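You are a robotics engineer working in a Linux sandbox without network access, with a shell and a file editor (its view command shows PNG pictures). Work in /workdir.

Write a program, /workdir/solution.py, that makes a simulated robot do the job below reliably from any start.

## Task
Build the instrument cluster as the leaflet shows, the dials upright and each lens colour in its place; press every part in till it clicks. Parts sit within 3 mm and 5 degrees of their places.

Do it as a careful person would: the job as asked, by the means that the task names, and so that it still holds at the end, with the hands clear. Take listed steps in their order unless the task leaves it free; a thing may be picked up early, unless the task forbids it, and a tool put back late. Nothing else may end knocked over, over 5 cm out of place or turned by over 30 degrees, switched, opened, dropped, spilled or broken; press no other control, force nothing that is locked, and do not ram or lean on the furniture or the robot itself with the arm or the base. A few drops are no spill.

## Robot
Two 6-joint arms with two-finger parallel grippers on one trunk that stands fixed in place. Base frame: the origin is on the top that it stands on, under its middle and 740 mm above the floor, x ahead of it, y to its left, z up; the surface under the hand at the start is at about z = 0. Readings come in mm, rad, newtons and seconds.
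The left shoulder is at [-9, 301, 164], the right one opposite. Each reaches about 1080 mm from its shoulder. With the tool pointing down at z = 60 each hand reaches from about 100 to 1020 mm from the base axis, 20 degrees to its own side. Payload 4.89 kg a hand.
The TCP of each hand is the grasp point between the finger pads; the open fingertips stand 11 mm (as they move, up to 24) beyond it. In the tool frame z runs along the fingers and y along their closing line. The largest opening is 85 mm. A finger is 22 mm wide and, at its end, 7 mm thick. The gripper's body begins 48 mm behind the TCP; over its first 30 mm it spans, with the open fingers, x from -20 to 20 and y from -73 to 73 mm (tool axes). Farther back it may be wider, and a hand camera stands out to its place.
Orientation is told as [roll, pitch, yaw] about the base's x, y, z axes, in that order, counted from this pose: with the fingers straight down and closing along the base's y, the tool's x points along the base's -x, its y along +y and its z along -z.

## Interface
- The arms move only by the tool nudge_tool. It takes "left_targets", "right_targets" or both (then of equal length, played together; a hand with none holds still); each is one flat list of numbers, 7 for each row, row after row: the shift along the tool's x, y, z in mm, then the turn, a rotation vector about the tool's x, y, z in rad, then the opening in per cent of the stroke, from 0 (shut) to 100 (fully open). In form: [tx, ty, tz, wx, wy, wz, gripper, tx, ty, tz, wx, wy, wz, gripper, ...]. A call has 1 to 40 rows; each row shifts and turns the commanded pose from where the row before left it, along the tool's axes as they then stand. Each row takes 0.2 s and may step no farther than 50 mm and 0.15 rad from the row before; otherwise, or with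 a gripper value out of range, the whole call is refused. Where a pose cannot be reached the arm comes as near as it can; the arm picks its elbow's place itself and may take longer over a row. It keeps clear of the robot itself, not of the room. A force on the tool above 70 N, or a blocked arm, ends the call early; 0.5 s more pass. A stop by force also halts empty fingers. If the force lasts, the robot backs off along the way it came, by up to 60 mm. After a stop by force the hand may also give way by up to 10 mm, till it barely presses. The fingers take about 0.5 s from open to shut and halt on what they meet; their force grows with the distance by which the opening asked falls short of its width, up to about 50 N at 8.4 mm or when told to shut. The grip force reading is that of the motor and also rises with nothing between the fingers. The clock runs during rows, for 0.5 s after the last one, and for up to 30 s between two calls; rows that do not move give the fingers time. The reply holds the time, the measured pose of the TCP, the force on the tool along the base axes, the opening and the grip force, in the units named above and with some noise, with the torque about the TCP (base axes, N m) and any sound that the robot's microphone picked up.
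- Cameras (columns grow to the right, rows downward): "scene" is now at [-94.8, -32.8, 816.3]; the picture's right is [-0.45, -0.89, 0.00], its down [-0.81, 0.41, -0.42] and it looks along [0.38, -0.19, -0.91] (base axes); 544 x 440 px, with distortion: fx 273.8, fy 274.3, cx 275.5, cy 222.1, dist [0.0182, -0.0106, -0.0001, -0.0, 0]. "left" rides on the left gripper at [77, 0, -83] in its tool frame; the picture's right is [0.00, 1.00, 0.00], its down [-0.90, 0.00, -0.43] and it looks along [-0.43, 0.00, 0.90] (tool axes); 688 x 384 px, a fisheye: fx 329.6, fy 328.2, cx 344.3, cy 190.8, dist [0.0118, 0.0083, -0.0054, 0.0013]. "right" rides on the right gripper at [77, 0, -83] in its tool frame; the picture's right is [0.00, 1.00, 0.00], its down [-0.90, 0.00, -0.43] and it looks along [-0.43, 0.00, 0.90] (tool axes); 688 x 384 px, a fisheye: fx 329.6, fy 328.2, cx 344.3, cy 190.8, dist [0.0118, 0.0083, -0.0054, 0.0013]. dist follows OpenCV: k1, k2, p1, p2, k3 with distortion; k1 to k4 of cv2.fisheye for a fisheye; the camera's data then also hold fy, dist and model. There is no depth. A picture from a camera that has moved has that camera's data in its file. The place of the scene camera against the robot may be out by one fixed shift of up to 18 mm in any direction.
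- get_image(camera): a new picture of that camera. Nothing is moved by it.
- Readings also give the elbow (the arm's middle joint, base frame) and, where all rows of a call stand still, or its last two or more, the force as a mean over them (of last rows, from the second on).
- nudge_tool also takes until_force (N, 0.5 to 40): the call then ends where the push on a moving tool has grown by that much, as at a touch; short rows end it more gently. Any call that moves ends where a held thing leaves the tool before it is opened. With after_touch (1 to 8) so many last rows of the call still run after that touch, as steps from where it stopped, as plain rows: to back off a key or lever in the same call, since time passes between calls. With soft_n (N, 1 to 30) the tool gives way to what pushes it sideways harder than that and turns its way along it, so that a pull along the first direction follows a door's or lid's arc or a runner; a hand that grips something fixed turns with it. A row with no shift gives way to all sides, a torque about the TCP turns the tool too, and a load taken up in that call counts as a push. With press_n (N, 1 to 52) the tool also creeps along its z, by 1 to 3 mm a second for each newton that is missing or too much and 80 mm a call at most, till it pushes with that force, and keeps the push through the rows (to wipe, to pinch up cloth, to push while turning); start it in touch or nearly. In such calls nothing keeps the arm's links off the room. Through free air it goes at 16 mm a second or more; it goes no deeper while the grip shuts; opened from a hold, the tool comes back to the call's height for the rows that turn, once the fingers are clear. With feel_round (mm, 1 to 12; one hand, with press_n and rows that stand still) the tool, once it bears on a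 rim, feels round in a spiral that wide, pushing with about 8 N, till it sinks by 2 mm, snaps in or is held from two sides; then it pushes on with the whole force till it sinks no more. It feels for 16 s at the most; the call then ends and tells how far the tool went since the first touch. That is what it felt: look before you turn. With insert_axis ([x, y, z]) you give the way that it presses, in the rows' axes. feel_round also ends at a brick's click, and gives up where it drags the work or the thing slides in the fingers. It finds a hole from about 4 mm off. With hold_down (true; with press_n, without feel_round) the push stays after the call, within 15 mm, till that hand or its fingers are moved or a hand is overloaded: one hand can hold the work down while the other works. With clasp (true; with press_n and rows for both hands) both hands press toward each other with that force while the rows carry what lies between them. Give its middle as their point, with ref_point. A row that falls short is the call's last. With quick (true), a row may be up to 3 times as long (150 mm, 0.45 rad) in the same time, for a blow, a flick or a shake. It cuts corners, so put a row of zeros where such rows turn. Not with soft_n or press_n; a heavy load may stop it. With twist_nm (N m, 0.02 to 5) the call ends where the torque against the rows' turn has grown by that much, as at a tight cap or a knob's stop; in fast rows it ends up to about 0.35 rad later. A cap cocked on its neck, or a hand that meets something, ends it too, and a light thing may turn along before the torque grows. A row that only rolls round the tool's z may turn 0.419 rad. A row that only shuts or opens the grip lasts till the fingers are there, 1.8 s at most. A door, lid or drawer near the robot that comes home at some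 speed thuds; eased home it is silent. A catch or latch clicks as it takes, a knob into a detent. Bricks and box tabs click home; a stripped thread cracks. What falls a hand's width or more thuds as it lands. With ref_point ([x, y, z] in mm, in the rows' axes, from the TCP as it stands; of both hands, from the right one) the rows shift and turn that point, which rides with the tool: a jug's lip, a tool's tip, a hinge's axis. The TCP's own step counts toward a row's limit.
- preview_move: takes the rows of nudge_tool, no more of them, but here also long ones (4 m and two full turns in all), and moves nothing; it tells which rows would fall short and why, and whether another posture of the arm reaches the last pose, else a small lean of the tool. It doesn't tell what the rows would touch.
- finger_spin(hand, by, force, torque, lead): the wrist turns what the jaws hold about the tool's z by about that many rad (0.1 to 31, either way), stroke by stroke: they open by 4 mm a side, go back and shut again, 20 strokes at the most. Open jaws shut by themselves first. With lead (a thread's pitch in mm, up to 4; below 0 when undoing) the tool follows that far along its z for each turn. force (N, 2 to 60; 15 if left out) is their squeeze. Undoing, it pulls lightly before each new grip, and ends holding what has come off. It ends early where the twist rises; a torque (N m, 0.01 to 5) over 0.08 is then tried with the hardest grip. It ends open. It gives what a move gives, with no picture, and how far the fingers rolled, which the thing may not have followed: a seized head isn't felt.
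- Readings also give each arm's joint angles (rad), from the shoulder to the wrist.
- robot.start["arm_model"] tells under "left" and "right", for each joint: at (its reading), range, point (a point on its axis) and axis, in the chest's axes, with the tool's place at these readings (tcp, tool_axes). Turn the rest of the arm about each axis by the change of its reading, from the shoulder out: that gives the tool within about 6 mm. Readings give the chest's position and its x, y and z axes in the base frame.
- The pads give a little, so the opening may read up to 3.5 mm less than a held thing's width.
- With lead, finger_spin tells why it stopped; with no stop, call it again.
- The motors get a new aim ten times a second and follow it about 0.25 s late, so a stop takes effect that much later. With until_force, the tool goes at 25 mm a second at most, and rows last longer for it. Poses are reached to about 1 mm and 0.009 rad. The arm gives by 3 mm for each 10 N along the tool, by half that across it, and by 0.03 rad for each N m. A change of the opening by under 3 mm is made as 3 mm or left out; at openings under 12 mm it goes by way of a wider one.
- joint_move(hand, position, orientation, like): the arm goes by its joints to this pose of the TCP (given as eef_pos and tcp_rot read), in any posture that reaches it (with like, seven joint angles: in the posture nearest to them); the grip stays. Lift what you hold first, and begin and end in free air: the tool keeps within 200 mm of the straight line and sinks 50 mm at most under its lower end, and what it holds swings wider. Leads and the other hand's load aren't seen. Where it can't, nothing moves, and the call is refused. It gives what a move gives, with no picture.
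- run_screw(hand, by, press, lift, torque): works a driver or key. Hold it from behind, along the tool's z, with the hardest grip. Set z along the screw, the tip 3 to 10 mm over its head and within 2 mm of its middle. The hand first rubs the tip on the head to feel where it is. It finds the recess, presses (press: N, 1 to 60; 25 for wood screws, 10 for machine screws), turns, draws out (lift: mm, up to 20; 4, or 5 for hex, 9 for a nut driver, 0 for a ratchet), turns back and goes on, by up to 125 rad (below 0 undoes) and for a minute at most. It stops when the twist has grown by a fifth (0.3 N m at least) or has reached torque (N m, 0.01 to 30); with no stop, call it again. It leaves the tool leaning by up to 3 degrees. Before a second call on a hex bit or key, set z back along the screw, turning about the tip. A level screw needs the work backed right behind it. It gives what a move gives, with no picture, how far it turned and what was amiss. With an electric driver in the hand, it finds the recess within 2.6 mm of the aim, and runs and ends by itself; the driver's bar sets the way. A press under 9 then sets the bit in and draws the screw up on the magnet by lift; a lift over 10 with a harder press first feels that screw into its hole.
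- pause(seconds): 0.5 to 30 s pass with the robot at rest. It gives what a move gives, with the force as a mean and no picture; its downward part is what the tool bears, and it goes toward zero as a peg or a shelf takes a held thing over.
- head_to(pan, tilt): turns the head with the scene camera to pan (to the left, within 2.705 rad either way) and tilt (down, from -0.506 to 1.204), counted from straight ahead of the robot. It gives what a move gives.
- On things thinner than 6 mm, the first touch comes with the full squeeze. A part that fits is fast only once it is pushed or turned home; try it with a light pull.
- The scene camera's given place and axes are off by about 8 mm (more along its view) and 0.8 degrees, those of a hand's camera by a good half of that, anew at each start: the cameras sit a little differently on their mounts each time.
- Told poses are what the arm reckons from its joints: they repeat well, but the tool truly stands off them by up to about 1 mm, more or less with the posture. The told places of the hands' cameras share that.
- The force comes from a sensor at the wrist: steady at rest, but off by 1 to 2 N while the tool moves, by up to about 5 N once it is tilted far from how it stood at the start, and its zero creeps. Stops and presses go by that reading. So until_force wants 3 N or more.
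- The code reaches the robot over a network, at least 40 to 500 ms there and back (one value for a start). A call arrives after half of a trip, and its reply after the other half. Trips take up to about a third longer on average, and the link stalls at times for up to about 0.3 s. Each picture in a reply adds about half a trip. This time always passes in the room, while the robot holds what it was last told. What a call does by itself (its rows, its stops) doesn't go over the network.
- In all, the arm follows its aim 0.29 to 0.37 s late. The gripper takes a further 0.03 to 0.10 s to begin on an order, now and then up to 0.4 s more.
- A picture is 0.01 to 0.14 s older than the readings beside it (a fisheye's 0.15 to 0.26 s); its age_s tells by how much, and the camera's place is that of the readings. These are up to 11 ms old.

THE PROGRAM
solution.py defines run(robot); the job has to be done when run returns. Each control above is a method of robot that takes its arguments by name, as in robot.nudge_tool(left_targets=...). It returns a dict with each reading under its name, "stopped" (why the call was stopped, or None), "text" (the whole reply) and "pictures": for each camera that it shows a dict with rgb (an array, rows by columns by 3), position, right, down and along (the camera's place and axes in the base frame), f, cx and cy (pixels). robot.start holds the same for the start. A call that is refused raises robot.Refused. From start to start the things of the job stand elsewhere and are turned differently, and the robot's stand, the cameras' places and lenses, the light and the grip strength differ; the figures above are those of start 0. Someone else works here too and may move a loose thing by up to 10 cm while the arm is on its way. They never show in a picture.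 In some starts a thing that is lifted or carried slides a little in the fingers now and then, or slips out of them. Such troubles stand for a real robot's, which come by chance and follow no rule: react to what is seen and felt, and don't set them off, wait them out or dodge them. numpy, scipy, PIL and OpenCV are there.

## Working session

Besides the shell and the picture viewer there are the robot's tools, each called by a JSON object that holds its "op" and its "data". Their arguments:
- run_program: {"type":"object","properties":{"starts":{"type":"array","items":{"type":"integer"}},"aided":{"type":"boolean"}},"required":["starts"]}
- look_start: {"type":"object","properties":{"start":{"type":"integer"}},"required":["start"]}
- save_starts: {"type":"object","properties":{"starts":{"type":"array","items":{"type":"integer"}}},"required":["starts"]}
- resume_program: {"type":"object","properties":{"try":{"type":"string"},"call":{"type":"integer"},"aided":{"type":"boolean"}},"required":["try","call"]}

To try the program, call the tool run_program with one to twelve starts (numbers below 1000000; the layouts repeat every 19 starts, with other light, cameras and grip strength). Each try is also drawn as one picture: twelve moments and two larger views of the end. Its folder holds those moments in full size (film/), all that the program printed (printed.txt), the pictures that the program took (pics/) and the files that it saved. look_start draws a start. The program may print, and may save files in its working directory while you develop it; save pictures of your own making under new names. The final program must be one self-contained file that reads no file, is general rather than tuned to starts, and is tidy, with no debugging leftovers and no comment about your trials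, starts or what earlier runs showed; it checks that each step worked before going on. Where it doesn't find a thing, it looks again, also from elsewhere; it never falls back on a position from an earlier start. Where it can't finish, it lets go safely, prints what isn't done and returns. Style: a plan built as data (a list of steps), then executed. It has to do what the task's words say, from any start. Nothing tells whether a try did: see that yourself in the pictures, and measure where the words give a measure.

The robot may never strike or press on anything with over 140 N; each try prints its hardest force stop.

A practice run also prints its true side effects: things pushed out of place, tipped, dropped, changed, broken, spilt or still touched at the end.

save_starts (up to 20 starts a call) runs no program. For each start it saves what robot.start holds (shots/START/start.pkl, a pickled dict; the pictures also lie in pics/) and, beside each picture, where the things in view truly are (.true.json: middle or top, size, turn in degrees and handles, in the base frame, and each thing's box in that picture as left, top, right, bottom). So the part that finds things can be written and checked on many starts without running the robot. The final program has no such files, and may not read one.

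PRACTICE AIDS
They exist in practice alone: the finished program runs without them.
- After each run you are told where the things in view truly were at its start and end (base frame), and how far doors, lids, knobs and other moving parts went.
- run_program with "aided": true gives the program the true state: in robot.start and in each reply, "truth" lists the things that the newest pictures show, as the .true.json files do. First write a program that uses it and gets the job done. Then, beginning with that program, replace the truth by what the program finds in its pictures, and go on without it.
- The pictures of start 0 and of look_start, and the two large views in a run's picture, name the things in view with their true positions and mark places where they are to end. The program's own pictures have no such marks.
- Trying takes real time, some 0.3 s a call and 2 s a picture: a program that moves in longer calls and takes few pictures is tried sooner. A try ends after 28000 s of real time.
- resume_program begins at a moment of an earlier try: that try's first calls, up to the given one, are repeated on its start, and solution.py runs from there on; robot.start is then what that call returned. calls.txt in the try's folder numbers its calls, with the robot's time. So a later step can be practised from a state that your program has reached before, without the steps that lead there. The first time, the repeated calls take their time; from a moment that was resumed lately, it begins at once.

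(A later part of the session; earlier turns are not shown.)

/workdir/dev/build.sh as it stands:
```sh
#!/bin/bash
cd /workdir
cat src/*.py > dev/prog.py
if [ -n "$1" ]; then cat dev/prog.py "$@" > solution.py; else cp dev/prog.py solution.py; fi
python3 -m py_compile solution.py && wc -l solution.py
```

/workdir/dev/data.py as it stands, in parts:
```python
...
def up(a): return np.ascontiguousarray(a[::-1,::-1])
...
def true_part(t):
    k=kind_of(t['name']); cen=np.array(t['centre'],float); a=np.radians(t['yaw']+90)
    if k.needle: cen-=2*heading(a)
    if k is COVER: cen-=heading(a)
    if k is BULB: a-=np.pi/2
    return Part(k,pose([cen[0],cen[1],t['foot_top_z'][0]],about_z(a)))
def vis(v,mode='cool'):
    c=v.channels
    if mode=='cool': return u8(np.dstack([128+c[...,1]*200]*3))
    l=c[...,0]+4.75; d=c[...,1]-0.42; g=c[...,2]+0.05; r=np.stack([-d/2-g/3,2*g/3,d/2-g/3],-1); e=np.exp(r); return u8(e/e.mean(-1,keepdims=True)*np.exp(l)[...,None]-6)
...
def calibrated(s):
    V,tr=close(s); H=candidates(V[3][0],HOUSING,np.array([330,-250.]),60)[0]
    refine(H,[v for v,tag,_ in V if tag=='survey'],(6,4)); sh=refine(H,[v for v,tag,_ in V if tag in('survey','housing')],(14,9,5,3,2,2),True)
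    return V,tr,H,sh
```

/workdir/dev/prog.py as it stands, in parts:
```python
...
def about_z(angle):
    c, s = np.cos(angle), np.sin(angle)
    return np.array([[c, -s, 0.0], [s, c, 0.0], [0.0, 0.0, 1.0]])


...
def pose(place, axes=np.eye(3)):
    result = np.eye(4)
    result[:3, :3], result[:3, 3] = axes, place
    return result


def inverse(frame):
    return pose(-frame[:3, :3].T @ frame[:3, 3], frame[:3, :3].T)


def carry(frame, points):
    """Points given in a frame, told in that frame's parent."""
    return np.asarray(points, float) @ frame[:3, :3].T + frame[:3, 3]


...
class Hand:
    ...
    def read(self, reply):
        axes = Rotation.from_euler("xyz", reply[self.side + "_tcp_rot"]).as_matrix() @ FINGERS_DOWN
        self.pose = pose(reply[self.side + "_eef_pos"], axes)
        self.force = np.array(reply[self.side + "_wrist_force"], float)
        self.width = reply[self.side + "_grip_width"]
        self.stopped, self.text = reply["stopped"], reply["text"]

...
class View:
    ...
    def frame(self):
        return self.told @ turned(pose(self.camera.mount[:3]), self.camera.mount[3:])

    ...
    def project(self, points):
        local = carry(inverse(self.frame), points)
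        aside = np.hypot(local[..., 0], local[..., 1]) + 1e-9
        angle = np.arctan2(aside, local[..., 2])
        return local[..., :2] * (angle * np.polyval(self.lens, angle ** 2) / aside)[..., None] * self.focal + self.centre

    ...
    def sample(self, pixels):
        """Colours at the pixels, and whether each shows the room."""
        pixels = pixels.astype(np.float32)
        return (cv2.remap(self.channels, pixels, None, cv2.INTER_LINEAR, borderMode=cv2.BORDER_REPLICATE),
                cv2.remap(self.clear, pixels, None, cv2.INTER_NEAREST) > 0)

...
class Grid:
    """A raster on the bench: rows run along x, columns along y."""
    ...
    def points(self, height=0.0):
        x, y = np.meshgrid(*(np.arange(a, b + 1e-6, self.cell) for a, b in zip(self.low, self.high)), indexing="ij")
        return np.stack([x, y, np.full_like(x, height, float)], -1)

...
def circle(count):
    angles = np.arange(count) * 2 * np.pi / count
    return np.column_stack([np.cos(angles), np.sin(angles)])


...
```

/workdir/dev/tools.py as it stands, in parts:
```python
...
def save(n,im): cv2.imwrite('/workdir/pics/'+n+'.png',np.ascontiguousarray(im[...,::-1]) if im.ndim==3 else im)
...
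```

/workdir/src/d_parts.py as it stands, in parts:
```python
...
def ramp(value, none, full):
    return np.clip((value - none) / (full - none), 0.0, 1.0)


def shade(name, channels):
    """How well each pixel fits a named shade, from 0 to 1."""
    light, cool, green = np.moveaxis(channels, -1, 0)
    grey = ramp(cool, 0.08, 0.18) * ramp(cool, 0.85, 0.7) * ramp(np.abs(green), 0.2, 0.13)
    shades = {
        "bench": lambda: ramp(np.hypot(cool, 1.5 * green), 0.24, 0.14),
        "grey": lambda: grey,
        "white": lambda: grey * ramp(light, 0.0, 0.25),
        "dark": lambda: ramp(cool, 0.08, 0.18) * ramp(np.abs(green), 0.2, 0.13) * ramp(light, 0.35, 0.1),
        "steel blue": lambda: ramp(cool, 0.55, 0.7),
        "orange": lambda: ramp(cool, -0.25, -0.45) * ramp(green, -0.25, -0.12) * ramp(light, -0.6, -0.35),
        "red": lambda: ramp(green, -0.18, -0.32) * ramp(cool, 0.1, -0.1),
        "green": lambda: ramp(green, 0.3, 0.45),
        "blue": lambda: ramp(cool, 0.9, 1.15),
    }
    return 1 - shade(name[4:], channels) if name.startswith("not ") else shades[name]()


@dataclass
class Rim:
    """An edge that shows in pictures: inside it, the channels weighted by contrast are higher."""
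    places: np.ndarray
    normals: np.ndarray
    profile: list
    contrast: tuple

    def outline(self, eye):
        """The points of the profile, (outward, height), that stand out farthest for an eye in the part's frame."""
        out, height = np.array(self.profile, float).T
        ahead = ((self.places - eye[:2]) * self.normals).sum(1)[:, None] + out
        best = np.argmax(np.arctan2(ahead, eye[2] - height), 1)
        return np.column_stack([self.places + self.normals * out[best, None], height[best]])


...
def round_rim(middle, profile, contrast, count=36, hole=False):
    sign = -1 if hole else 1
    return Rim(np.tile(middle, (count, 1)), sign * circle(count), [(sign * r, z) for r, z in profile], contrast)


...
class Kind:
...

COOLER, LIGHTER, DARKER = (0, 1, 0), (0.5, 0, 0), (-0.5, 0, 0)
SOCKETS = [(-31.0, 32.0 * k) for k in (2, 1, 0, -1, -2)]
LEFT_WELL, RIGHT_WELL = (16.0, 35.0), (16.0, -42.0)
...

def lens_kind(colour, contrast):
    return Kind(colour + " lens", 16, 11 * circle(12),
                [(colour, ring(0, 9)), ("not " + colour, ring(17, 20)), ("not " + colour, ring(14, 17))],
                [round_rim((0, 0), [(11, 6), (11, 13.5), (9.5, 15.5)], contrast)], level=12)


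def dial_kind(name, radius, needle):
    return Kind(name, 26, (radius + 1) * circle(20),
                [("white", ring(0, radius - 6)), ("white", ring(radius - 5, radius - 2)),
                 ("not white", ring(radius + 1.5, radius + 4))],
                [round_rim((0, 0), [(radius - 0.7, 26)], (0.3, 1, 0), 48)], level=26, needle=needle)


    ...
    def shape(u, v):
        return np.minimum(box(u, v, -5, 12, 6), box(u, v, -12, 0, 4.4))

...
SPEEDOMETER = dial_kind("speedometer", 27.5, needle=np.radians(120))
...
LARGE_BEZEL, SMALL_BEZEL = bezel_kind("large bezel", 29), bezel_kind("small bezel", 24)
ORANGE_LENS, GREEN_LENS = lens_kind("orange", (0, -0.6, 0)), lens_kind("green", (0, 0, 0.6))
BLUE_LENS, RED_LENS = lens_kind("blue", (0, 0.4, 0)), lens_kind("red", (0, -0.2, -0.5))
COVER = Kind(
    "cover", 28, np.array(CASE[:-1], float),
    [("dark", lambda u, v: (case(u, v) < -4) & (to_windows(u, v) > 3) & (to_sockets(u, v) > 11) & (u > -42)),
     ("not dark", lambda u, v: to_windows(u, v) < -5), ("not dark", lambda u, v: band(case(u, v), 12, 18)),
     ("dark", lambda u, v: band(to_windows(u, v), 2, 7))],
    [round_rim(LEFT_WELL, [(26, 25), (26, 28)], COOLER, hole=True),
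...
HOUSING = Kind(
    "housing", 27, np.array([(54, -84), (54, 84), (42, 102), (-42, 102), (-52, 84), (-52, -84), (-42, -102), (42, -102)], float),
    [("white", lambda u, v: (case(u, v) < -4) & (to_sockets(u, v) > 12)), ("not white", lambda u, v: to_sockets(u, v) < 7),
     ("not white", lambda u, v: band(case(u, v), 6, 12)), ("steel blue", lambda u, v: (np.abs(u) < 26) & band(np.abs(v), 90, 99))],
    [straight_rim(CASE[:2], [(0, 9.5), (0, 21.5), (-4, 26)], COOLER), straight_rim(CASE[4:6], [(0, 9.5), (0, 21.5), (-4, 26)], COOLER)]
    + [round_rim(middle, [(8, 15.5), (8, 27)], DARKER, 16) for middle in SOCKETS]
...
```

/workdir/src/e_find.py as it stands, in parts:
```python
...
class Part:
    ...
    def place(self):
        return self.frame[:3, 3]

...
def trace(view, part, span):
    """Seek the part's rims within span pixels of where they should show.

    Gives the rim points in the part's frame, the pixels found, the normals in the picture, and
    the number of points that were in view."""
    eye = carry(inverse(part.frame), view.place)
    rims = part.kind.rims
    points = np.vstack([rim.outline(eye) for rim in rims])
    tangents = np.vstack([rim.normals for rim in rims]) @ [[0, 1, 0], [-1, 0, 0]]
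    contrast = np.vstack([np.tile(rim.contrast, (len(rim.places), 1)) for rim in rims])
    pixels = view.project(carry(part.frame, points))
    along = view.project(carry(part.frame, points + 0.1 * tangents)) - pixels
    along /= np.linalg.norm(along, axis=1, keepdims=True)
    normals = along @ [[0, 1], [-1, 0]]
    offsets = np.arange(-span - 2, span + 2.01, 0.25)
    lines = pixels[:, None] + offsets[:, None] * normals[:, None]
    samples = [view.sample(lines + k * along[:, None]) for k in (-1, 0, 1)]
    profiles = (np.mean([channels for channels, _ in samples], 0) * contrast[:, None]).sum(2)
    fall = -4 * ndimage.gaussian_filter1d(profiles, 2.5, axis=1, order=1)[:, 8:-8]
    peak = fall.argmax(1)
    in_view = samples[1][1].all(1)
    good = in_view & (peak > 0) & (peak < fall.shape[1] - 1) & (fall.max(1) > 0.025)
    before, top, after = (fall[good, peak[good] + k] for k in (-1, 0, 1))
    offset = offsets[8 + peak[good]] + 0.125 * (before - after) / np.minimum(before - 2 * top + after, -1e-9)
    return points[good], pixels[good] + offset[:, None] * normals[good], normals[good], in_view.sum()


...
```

View /workdir/pics/a.png

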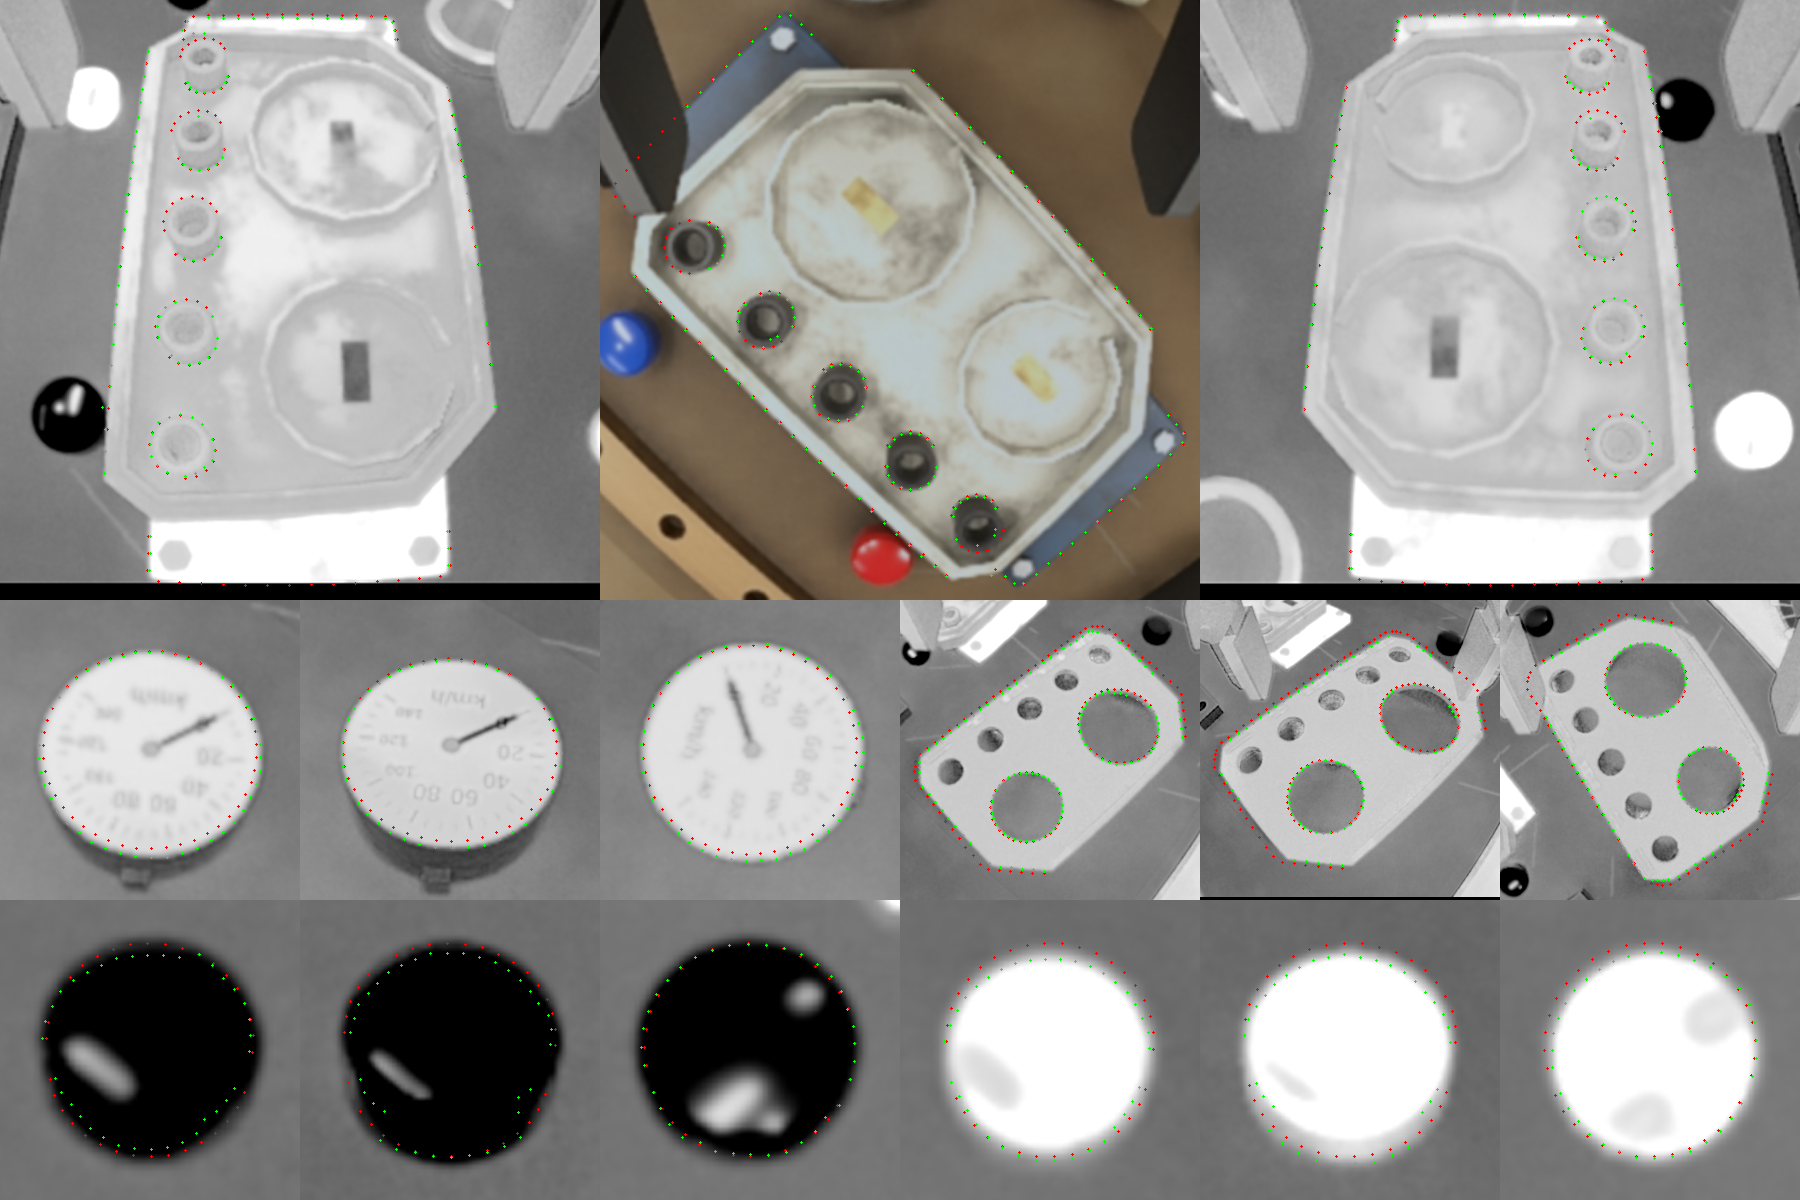

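```bash
cd /workdir && python3 - <<'E'
s=open('src/d_parts.py').read()
s=s.replace('''        "blue": lambda: ramp(cool, 0.9, 1.15),
''','''        "blue": lambda: ramp(cool, 0.9, 1.15),
        "cooler": lambda: cool,
        "darker": lambda: -0.5 * light,
        "paler": lambda: cool + 0.3 * light,
''').replace('''"""How well each pixel fits a named shade, from 0 to 1."""''','''"""How well each pixel fits a named shade: from 0 to 1, or on an open scale for the comparatives."""''')
s=s.replace("inside it, the channels weighted by contrast are higher.","inside it, the shade named as contrast is stronger.").replace("    contrast: tuple","    contrast: str")
s=s.replace("COOLER, LIGHTER, DARKER = (0, 1, 0), (0.5, 0, 0), (-0.5, 0, 0)\n","").replace("COOLER",'"cooler"').replace("DARKER",'"darker"').replace("(0.3, 1, 0)",'"paler"')
s=s.replace("def lens_kind(colour, contrast)","def lens_kind(colour)").replace("(9.5, 15.5)], contrast)","(9.5, 15.5)], colour)")
s=s.replace('''ORANGE_LENS, GREEN_LENS = lens_kind("orange", (0, -0.6, 0)), lens_kind("green", (0, 0, 0.6))
BLUE_LENS, RED_LENS = lens_kind("blue", (0, 0.4, 0)), lens_kind("red", (0, -0.2, -0.5))
''','''ORANGE_LENS, GREEN_LENS, BLUE_LENS, RED_LENS = map(lens_kind, ("orange", "green", "blue", "red"))
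''')
open('src/d_parts.py','w').write(s)
s=open('src/e_find.py').read()
s=s.replace('''    contrast = np.vstack([np.tile(rim.contrast, (len(rim.places), 1)) for rim in rims])
''','''    contrasts = np.concatenate([[rim.contrast] * len(rim.places) for rim in rims])
''').replace('''    profiles = (np.mean([channels for channels, _ in samples], 0) * contrast[:, None]).sum(2)
''','''    channels, profiles = np.mean([sample[0] for sample in samples], 0), np.zeros(lines.shape[:2])
    for name in set(contrasts):
        profiles[contrasts == name] = shade(name, channels[contrasts == name])
''')
open('src/e_find.py','w').write(s)
E
dev/build.sh; cd dev; cat > p7.py <<'E'
from data import *
import copy
D={s:calibrated(s) for s in (30,34,21)}
def dims(name,make,x0,groups):
    """groups: list of (part, views)"""
    x=np.array(x0,float)
    for span in (6,4,3,2):
        k=make(x)
        for p,_ in groups: p.kind=k
        obs=[]
        for p,vs in groups:
            for v in vs:
                pts,px,n,_=trace(v,p,span); eye=carry(inverse(p.frame),v.place); allp=np.vstack([r.outline(eye) for r in k.rims])
                obs.append((p,v,cdist(pts,allp).argmin(1),px,n,eye))
        F=[p.frame.copy() for p,_ in groups]; n0=len(x)
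        def f(y):
            k=make(y[:n0])
            for i,(p,_) in enumerate(groups): a=y[n0+3*i:n0+3*i+3]; p.frame=pose(F[i][:3,3]+[a[0],a[1],0],F[i][:3,:3]@about_z(a[2]/50*(k.turns>1)))
            return np.concatenate([((v.project(carry(p.frame,np.vstack([r.outline(eye) for r in k.rims])[i]))-px)*n).sum(1) for p,v,i,px,n,eye in obs]+[0.15*(y[:n0]-x0),0.05*y[n0:]])
        r=least_squares(f,np.r_[x,np.zeros(3*len(groups))],loss='cauchy',f_scale=span/5,max_nfev=15); f(r.x); x=r.x[:n0]
    print(name,x.round(2),'med',np.median(abs(r.fun)).round(2),'in',(abs(r.fun)<1.2).mean().round(2))
def groups(key):
    G=[]
    for s,(V,tr,H,sh) in D.items():
        for n in {tag for _,tag,_ in V if key in tag}:
            vs=[(v,T) for v,tag,T in V if tag==n]; T=vs[0][1]
            t=min([t for t in tr if t['name']==n],key=lambda t:np.hypot(*(t['centre'][:2]-T[:2,3]))); p=true_part(t); p.frame[2,3]=H.place[2]; G.append((p,[v for v,_ in vs]))
    return G
def mk(base,rims): k=copy.copy(base); k.rims=rims; return k
for c in ('orange','green','blue','red'):
    dims(c,lambda x:mk(RED_LENS,[round_rim((0,0),[(x[0],x[1]),(x[0],x[2]),(x[3],x[4])],c)]),[11,6,13.5,9.5,15.5],groups(c))
for c,r in (('speedo',27.5),('fuel',22.5)): dims(c,lambda x:mk(SPEEDOMETER,[round_rim((0,0),[(x[0],x[1])],'paler')]),[r,26],groups(c))
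for c,r in (('large',29),('small',24)): dims(c,lambda x:mk(LARGE_BEZEL,[round_rim((0,0),[(x[0],x[1])],'cooler')]),[r,13],groups(c))
def sr(c,prof,con,n):
    c=np.array(c,float);P=[];N=[]
    for a,b in zip(c[:-1],c[1:]):
        L=np.linalg.norm(b-a);P.append(a+np.linspace(.2,.8,n)[:,None]*(b-a));N.append(np.tile([b[1]-a[1],a[0]-b[0]],(n,1))/L)
    return Rim(np.vstack(P),np.vstack(N),prof,con)
def cov(x):
    n,h,cf,cn,o,zt,r1,r2,zl=x; C=[(54,cf-54),(cf-h,h),(h-cn,h),(-n,cn-n),(-n,n-cn),(h-cn,-h),(cf-h,-h),(54,54-cf)]
    return mk(COVER,[round_rim(LEFT_WELL,[(r1,zl),(r1,zt)],'cooler',hole=True),round_rim(RIGHT_WELL,[(r2,zl),(r2,zt)],'cooler',hole=True),sr(C,[(0,0),(o,zt)],'cooler',8)])
dims('cover',cov,[52,84,112,127,-2,28,26,21,25],groups('cover'))
def hou(x):
    f,n,z1,lo,z2,su,sr_,s0,s1,pu,pv,pz,sp=x
    pr=[(0,pz),(0,z1),(lo,z2)]
    return mk(HOUSING,[sr([(f,-70),(f,70)],pr,'cooler',18),sr([(-n,85),(-n,-85)],pr,'cooler',22)]+[round_rim((su,sp*k),[(sr_,s0),(sr_,s1)],'darker',16) for k in range(-2,3)]+[sr([(pu*s,86*s),(pu*s,pv*s)],[(0,0),(0,pz)],'cooler',3) for s in(1,-1)]+[sr([(pu*s,pv*s),(-pu*s,pv*s)],[(0,0),(0,pz)],'cooler',10) for s in(1,-1)]+[sr([(-pu*s,pv*s),(-pu*s,86*s)],[(0,0),(0,pz)],'cooler',3) for s in(1,-1)])
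dims('housing',hou,[54,52,21.5,-4,26,-31,8,15.5,27,42,102,9.5,32],[(H,[v for v,tag,_ in V if tag in('housing','survey')]) for V,tr,H,sh in D.values()])
print([H.place.round(2) for V,tr,H,sh in D.values()])
E
python3 p7.py
```

```text
635 solution.py
orange [11.56  6.35 11.97  9.6  14.98] med 0.22 in 0.99
green [10.89  4.72 11.33 10.44 12.3 ] med 0.26 in 0.96
blue [10.66  7.13 12.04  9.63 14.3 ] med 0.15 in 0.97
red [11.04  4.8  11.84  8.83 15.  ] med 0.23 in 0.99
speedo [27.89 24.93] med 0.23 in 0.97
fuel [22.9  25.02] med 0.22 in 1.0
large [29.02 11.37] med 0.4 in 0.94
small [24.17 11.09] med 0.33 in 0.99
cover [ 52.94  83.12 110.79 125.44  -0.66  24.13  25.66  20.65  24.2 ] med 0.3 in 0.91
housing [ 54.27  52.33  21.8   -4.54  26.02 -30.89   7.58  15.71  21.18  41.63
 101.5    8.93  31.93] med 0.31 in 0.94
[array([ 337.85, -254.92,    0.66]), array([ 338.93, -255.3 ,    0.55]), array([ 338.42, -254.76,    0.62])]
```

```bash
cd /workdir/dev && cat > p8.py <<'E'
from data import *
V,tr,H,sh=calibrated(30)
t=[t for t in tr if 'cover' in t['name']][0]; p=true_part(t); p.frame[2,3]=H.place[2]
vs=[v for v,tag,_ in V if 'cover' in tag]
def flat(v,F,u0,u1,v0,v1,z,res=0.4):
    P=Grid((u0,v0),(u1,v1),res).points(z); return v.sample(v.project(carry(F,P)))
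for z in np.arange(22,30,1.0):
    a=[flat(v,p.frame,-52,-42,-70,40,z)[0][...,0] for v in vs]; print(z,np.corrcoef([x.ravel() for x in a])[np.triu_indices(3,1)].round(2))
hs=[v for v,tag,_ in V if tag=='housing']
def rgbflat(v,F,*a,res=0.25):
    P=Grid((a[0],a[2]),(a[1],a[3]),res).points(a[4]); return up(cv2.remap(vis(v,'rgb'),v.project(carry(F,P)).astype('f4'),None,cv2.INTER_CUBIC))
rows=[]
for z in (21,24,27):
    rows.append(np.hstack([rgbflat(v,H.frame,-47,-15,-16,16,z,res=.16) for v in hs]))
im=np.clip(np.vstack(rows)*1.8,0,255).astype(np.uint8)
for i in range(3):
    for j in range(7): cv2.circle(im,(201*j+100,201*i+100),50,(255,0,0),1)
b=np.hstack([np.clip(rgbflat(v,p.frame,-60,60,-93.5,93.5,26,res=.4)*2.2,0,255).astype(np.uint8) for v in vs])
save('a',np.vstack([im[:,:1404],b[:,:1404]]))
E
python3 p8.py
```

```text
22.0 [0.95 0.76 0.61]
23.0 [0.98 0.87 0.81]
24.0 [0.98 0.94 0.95]
25.0 [0.96 0.98 0.94]
26.0 [0.9  0.95 0.79]
27.0 [0.82 0.88 0.54]
28.0 [0.73 0.77 0.28]
29.0 [0.65 0.63 0.08]
```

View /workdir/pics/a.png

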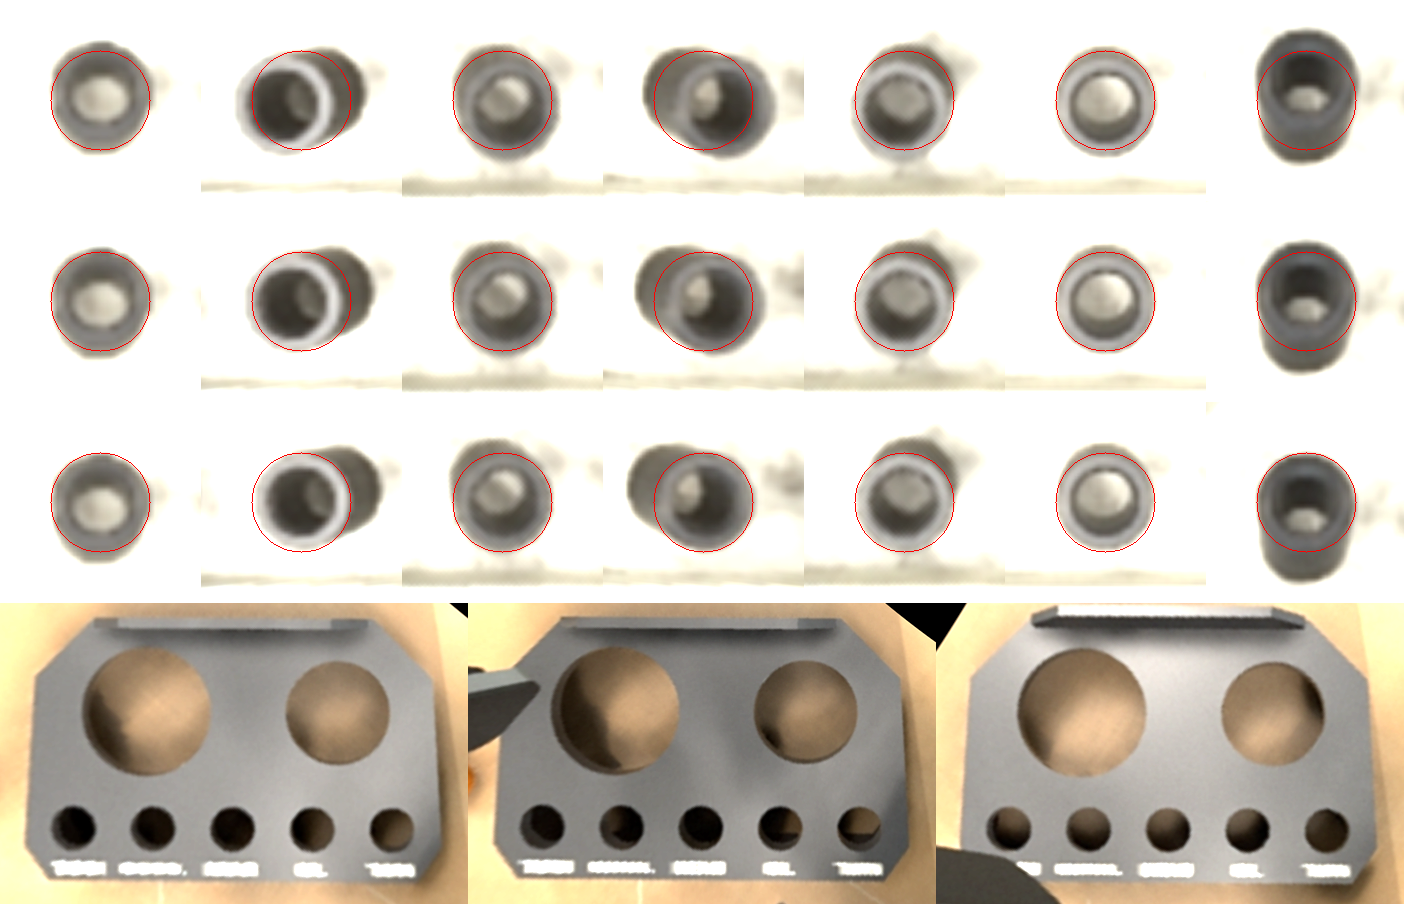

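```bash
cd /workdir && sed -i 's/"darker": lambda: -0.5 \* light,/"darker": lambda: -0.3 * np.exp(light),/' src/d_parts.py && dev/build.sh && cd dev && sed -i 's/^for c in (.orange/if 0:\n  for c in (\x27orange/; s/^    dims(c,lambda x:mk(RED/     dims(c,lambda x:mk(RED/' p7.py && python3 p7.py; cat ../runs/010*/printed.txt | cut -c1-220 | head -70
```

```text
635 solution.py
speedo [27.97 25.2 ] med 0.25 in 0.97
fuel [22.98 25.24] med 0.22 in 1.0
large [29.09 11.67] med 0.38 in 0.92
small [24.23 11.25] med 0.33 in 0.98
cover [ 53.01  83.29 110.93 125.89  -0.66  24.29  25.69  20.68  24.49] med 0.32 in 0.91
housing [ 54.48  52.55  21.76  -4.65  26.09 -31.07   7.85  15.68  26.64  41.7
 101.73   9.14  32.01] med 0.28 in 0.98
[array([ 337.88, -254.9 ,    0.82]), array([ 339.  , -255.29,    0.47]), array([ 338.47, -254.74,    0.91])]
[107.11838581  26.65807515   0.        ] 4.118977034706618
grip r want [107.1  26.7  34. ] got [107.3  26.3  34.7] [0.003, 0.002, 0.977] F [0.5 0.5 0.3] w 54.7 gf 52.1 t 14.4 []
lift r want [107.1  26.7 104. ] got [107.   26.1 105.3] [0.003, 0.002, 0.977] F [ 0.4  0.3 -1.2] w 54.7 gf 52.1 t 16.2 []
[321.7167359  -30.13283915   0.        ] 4.34586983746588
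grip r want [321.7 -30.1  34. ] got [321.9 -31.   35.4] [0.002, -0.002, -0.798] F [-0.6 -0.7  3.5] w 58.4 gf 53.0 t 33.6 []
lift r want [321.7 -30.1 104. ] got [322.  -31.  104.2] [-0.004, 0.001, -0.798] F [-0.1  0.5 -1. ] w 55.7 gf 52.3 t 35.4 []
fine 2 [ 0.14 -0.72 -0.4 ]
   truth [([306.0, -169.0, 50.0], -86.0, 19)]
touch r want [ 304.6 -169.5   48.9] got [ 303.5 -169.4   54.3] [0.002, -0.003, 1.133] F [-0.3  0.4  0.9] w 55.7 gf 52.7 t 47.0 ["stopped in row 10 (right hand): the force on the tool changed by as much as was asked; the 
above 3.3999999999999986
press15 r want [ 303.5 -169.5   54. ] got [ 303.4 -169.5   54.2] [0.002, -0.007, 1.133] F [-6.2  0.1 12.9] w 55.7 gf 52.2 t 49.4 []
above 3.3000000000000043
press25 r want [ 304.3 -169.5   50.3] got [ 302.7 -169.6   51.1] [0.011, -0.003, 1.136] F [-12.3  -2.8  23.2] w 55.7 gf 52.4 t 51.8 []
above 0.20000000000000284
press40 r want [ 304.5 -169.2   44.2] got [ 304.2 -170.2   47.2] [-0.015, -0.012, 1.134] F [-13.1  -6.8  35.8] w 55.2 gf 51.4 t 54.2 ['heard: snap']
above -3.6999999999999957
   truth [([306.0, -170.0, 29.0], -90.0, 1)]
   truth [([306.0, -170.0, 29.0], -90.0, 0)]
grip r want [ 245.6 -423.1   37.5] got [ 245.1 -422.8   37.7] [-0.002, 0.352, -0.033] F [-1.   0.8  3.5] w 36.8 gf 52.7 t 65.9 []
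lift r want [ 255.6 -423.1   87.5] got [ 255.1 -422.7   87.2] [-0.002, 0.354, -0.033] F [-0.6 -0.2 -0.1] w 36.8 gf 53.1 t 67.7 []
   truth [([235.0, -415.0, 69.0], -92.0, 0)]
down r want [339.9  -7.7  35.7] got [339.5 -16.9  52.6] [0.0, 0.345, 1.529] F [0.5 0.8 1.1] w 36.5 gf 52.3 t 77.2 ["stopped in row 21 (right hand): the force on the tool changed by as much as was asked; the commanded pos
[332. -38.   0.] 1.53588974175501
grip r want [338.9 -23.2  44.9] got [338.6 -24.1  45.4] [-0.002, 0.0, 1.536] F [0.4 0.5 0.7] w 34.7 gf 51.7 t 84.9 []
lift r want [338.9 -23.2 114.9] got [338.6 -23.9 115.8] [-0.003, -0.002, 1.536] F [ 0.1  0.9 -0.2] w 34.7 gf 52.0 t 86.7 []
   truth [([331.0, -38.0, 105.0], -2.0, 0)]
fine 2 [-0.28 -0.11  0.  ]
   truth [([288.0, -205.0, 72.0], -90.0, 0)]
touch r want [ 303.  -211.1   65.4] got [ 302.  -211.9   65.5] [0.002, 0.002, 0.002] F [ 0.1 -0.2 -0.3] w 34.7 gf 51.5 t 96.6 []
above -1.9000000000000057
press15 r want [ 303.  -211.1   65.4] got [ 302.1 -212.    65.3] [0.009, 0.002, 0.002] F [-3.8 -2.4 12.8] w 34.7 gf 51.7 t 99.0 []
above -2.1000000000000085
press25 r want [ 302.7 -211.6   61.5] got [ 302.1 -212.2   65.1] [0.014, 0.002, 0.003] F [-6.5 -5.  24. ] w 34.7 gf 52.0 t 101.4 []
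above -2.3000000000000114
press40 r want [ 303.1 -211.4   57.9] got [ 302.3 -212.2   64.9] [0.022, 0.0, 0.004] F [-11.1  -7.7  40. ] w 34.7 gf 51.8 t 103.8 []
above -2.5
   truth [([287.0, -206.0, 54.0], -90.0, 1)]
   truth [([289.0, -205.0, 43.0], -90.0, 0)]
grip r want [243.  -47.   26.5] got [243.8 -46.4  26.7] [0.0, 0.002, 0.004] F [1.  0.1 1.3] w 57.9 gf 52.3 t 111.7 []
lift r want [243.  -47.   96.5] got [243.9 -46.3  96.7] [0.0, 0.004, 0.004] F [0.9 0.4 0.1] w 57.9 gf 52.4 t 113.5 []
fine 2 [-0.5 -0.2 -0.4]
   truth [([305.0, -169.0, 67.0], -72.0, 0)]
touch r want [ 304.7 -169.4   68.7] got [ 304.9 -169.1   72.4] [-0.002, 0.004, 0.004] F [ 0.2 -0.7  1.3] w 57.9 gf 52.4 t 123.0 ["stopped in row 9 (right hand): the force on the tool changed by as much as was asked; the 
above 1.7000000000000028
press15 r want [ 304.9 -169.    72. ] got [ 305.2 -169.1   71.1] [-0.004, 0.004, 0.005] F [-3.1 -1.7 15.9] w 57.9 gf 52.8 t 125.4 []
above 0.3999999999999915
press25 r want [ 305.7 -168.9   66.3] got [ 304.9 -169.8   70.5] [-0.004, 0.004, 0.004] F [-7.8 -6.3 25.3] w 57.9 gf 52.6 t 127.8 ['heard: snap']
above -0.20000000000000284
   truth [([304.0, -170.0, 51.0], -72.0, 0)]
   truth [([304.0, -170.0, 51.0], -72.0, 0)]
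grip r want [ 341.  -372.    30.9] got [ 340.2 -372.2   30.1] [0.003, 0.0, 1.569] F [-0.2  0.6  0.6] w 22.1 gf 53.1 t 137.2 []
lift r want [ 341.  -372.   100.9] got [ 339.9 -371.8  100.2] [0.003, 0.0, 1.569] F [ 0.7  0.6 -0.2] w 22.1 gf 52.9 t 139.1 []
fine 1 [0.2 0.1 0.4]
   truth [([256.0, -205.0, 68.0], -98.0, 0)]
touch r want [ 256.1 -205.2   72.1] got [ 255.6 -205.2   78.2] [0.002, -0.002, 1.569] F [0.7 0.4 1.4] w 22.1 gf 52.9 t 146.2 ["stopped in row 9 (right hand): the force on the tool changed by as much as was asked; the com
above 4.1000000000000085
press15 r want [ 255.5 -205.3   77.8] got [ 255.7 -205.2   78.2] [0.005, -0.002, 1.569] F [-3.1 -1.5 16. ] w 22.1 gf 52.5 t 148.6 []
above 4.1000000000000085
press25 r want [ 256.2 -205.    73.4] got [ 255.8 -205.1   78.1] [0.007, 0.0, 1.569] F [-4.9 -2.5 25.1] w 22.1 gf 52.8 t 151.1 []
above 4.0
press40 r want [ 256.5 -204.7   70.6] got [ 256.2 -204.9   77. ] [0.007, 0.0, 1.571] F [-5.7 -6.5 39.2] w 22.1 gf 52.4 t 153.5 []
above 2.9000000000000057
   truth [([256.0, -205.0, 56.0], -97.0, 3)]
   truth [([256.0, -205.0, 55.0], -108.0, 148)]
```

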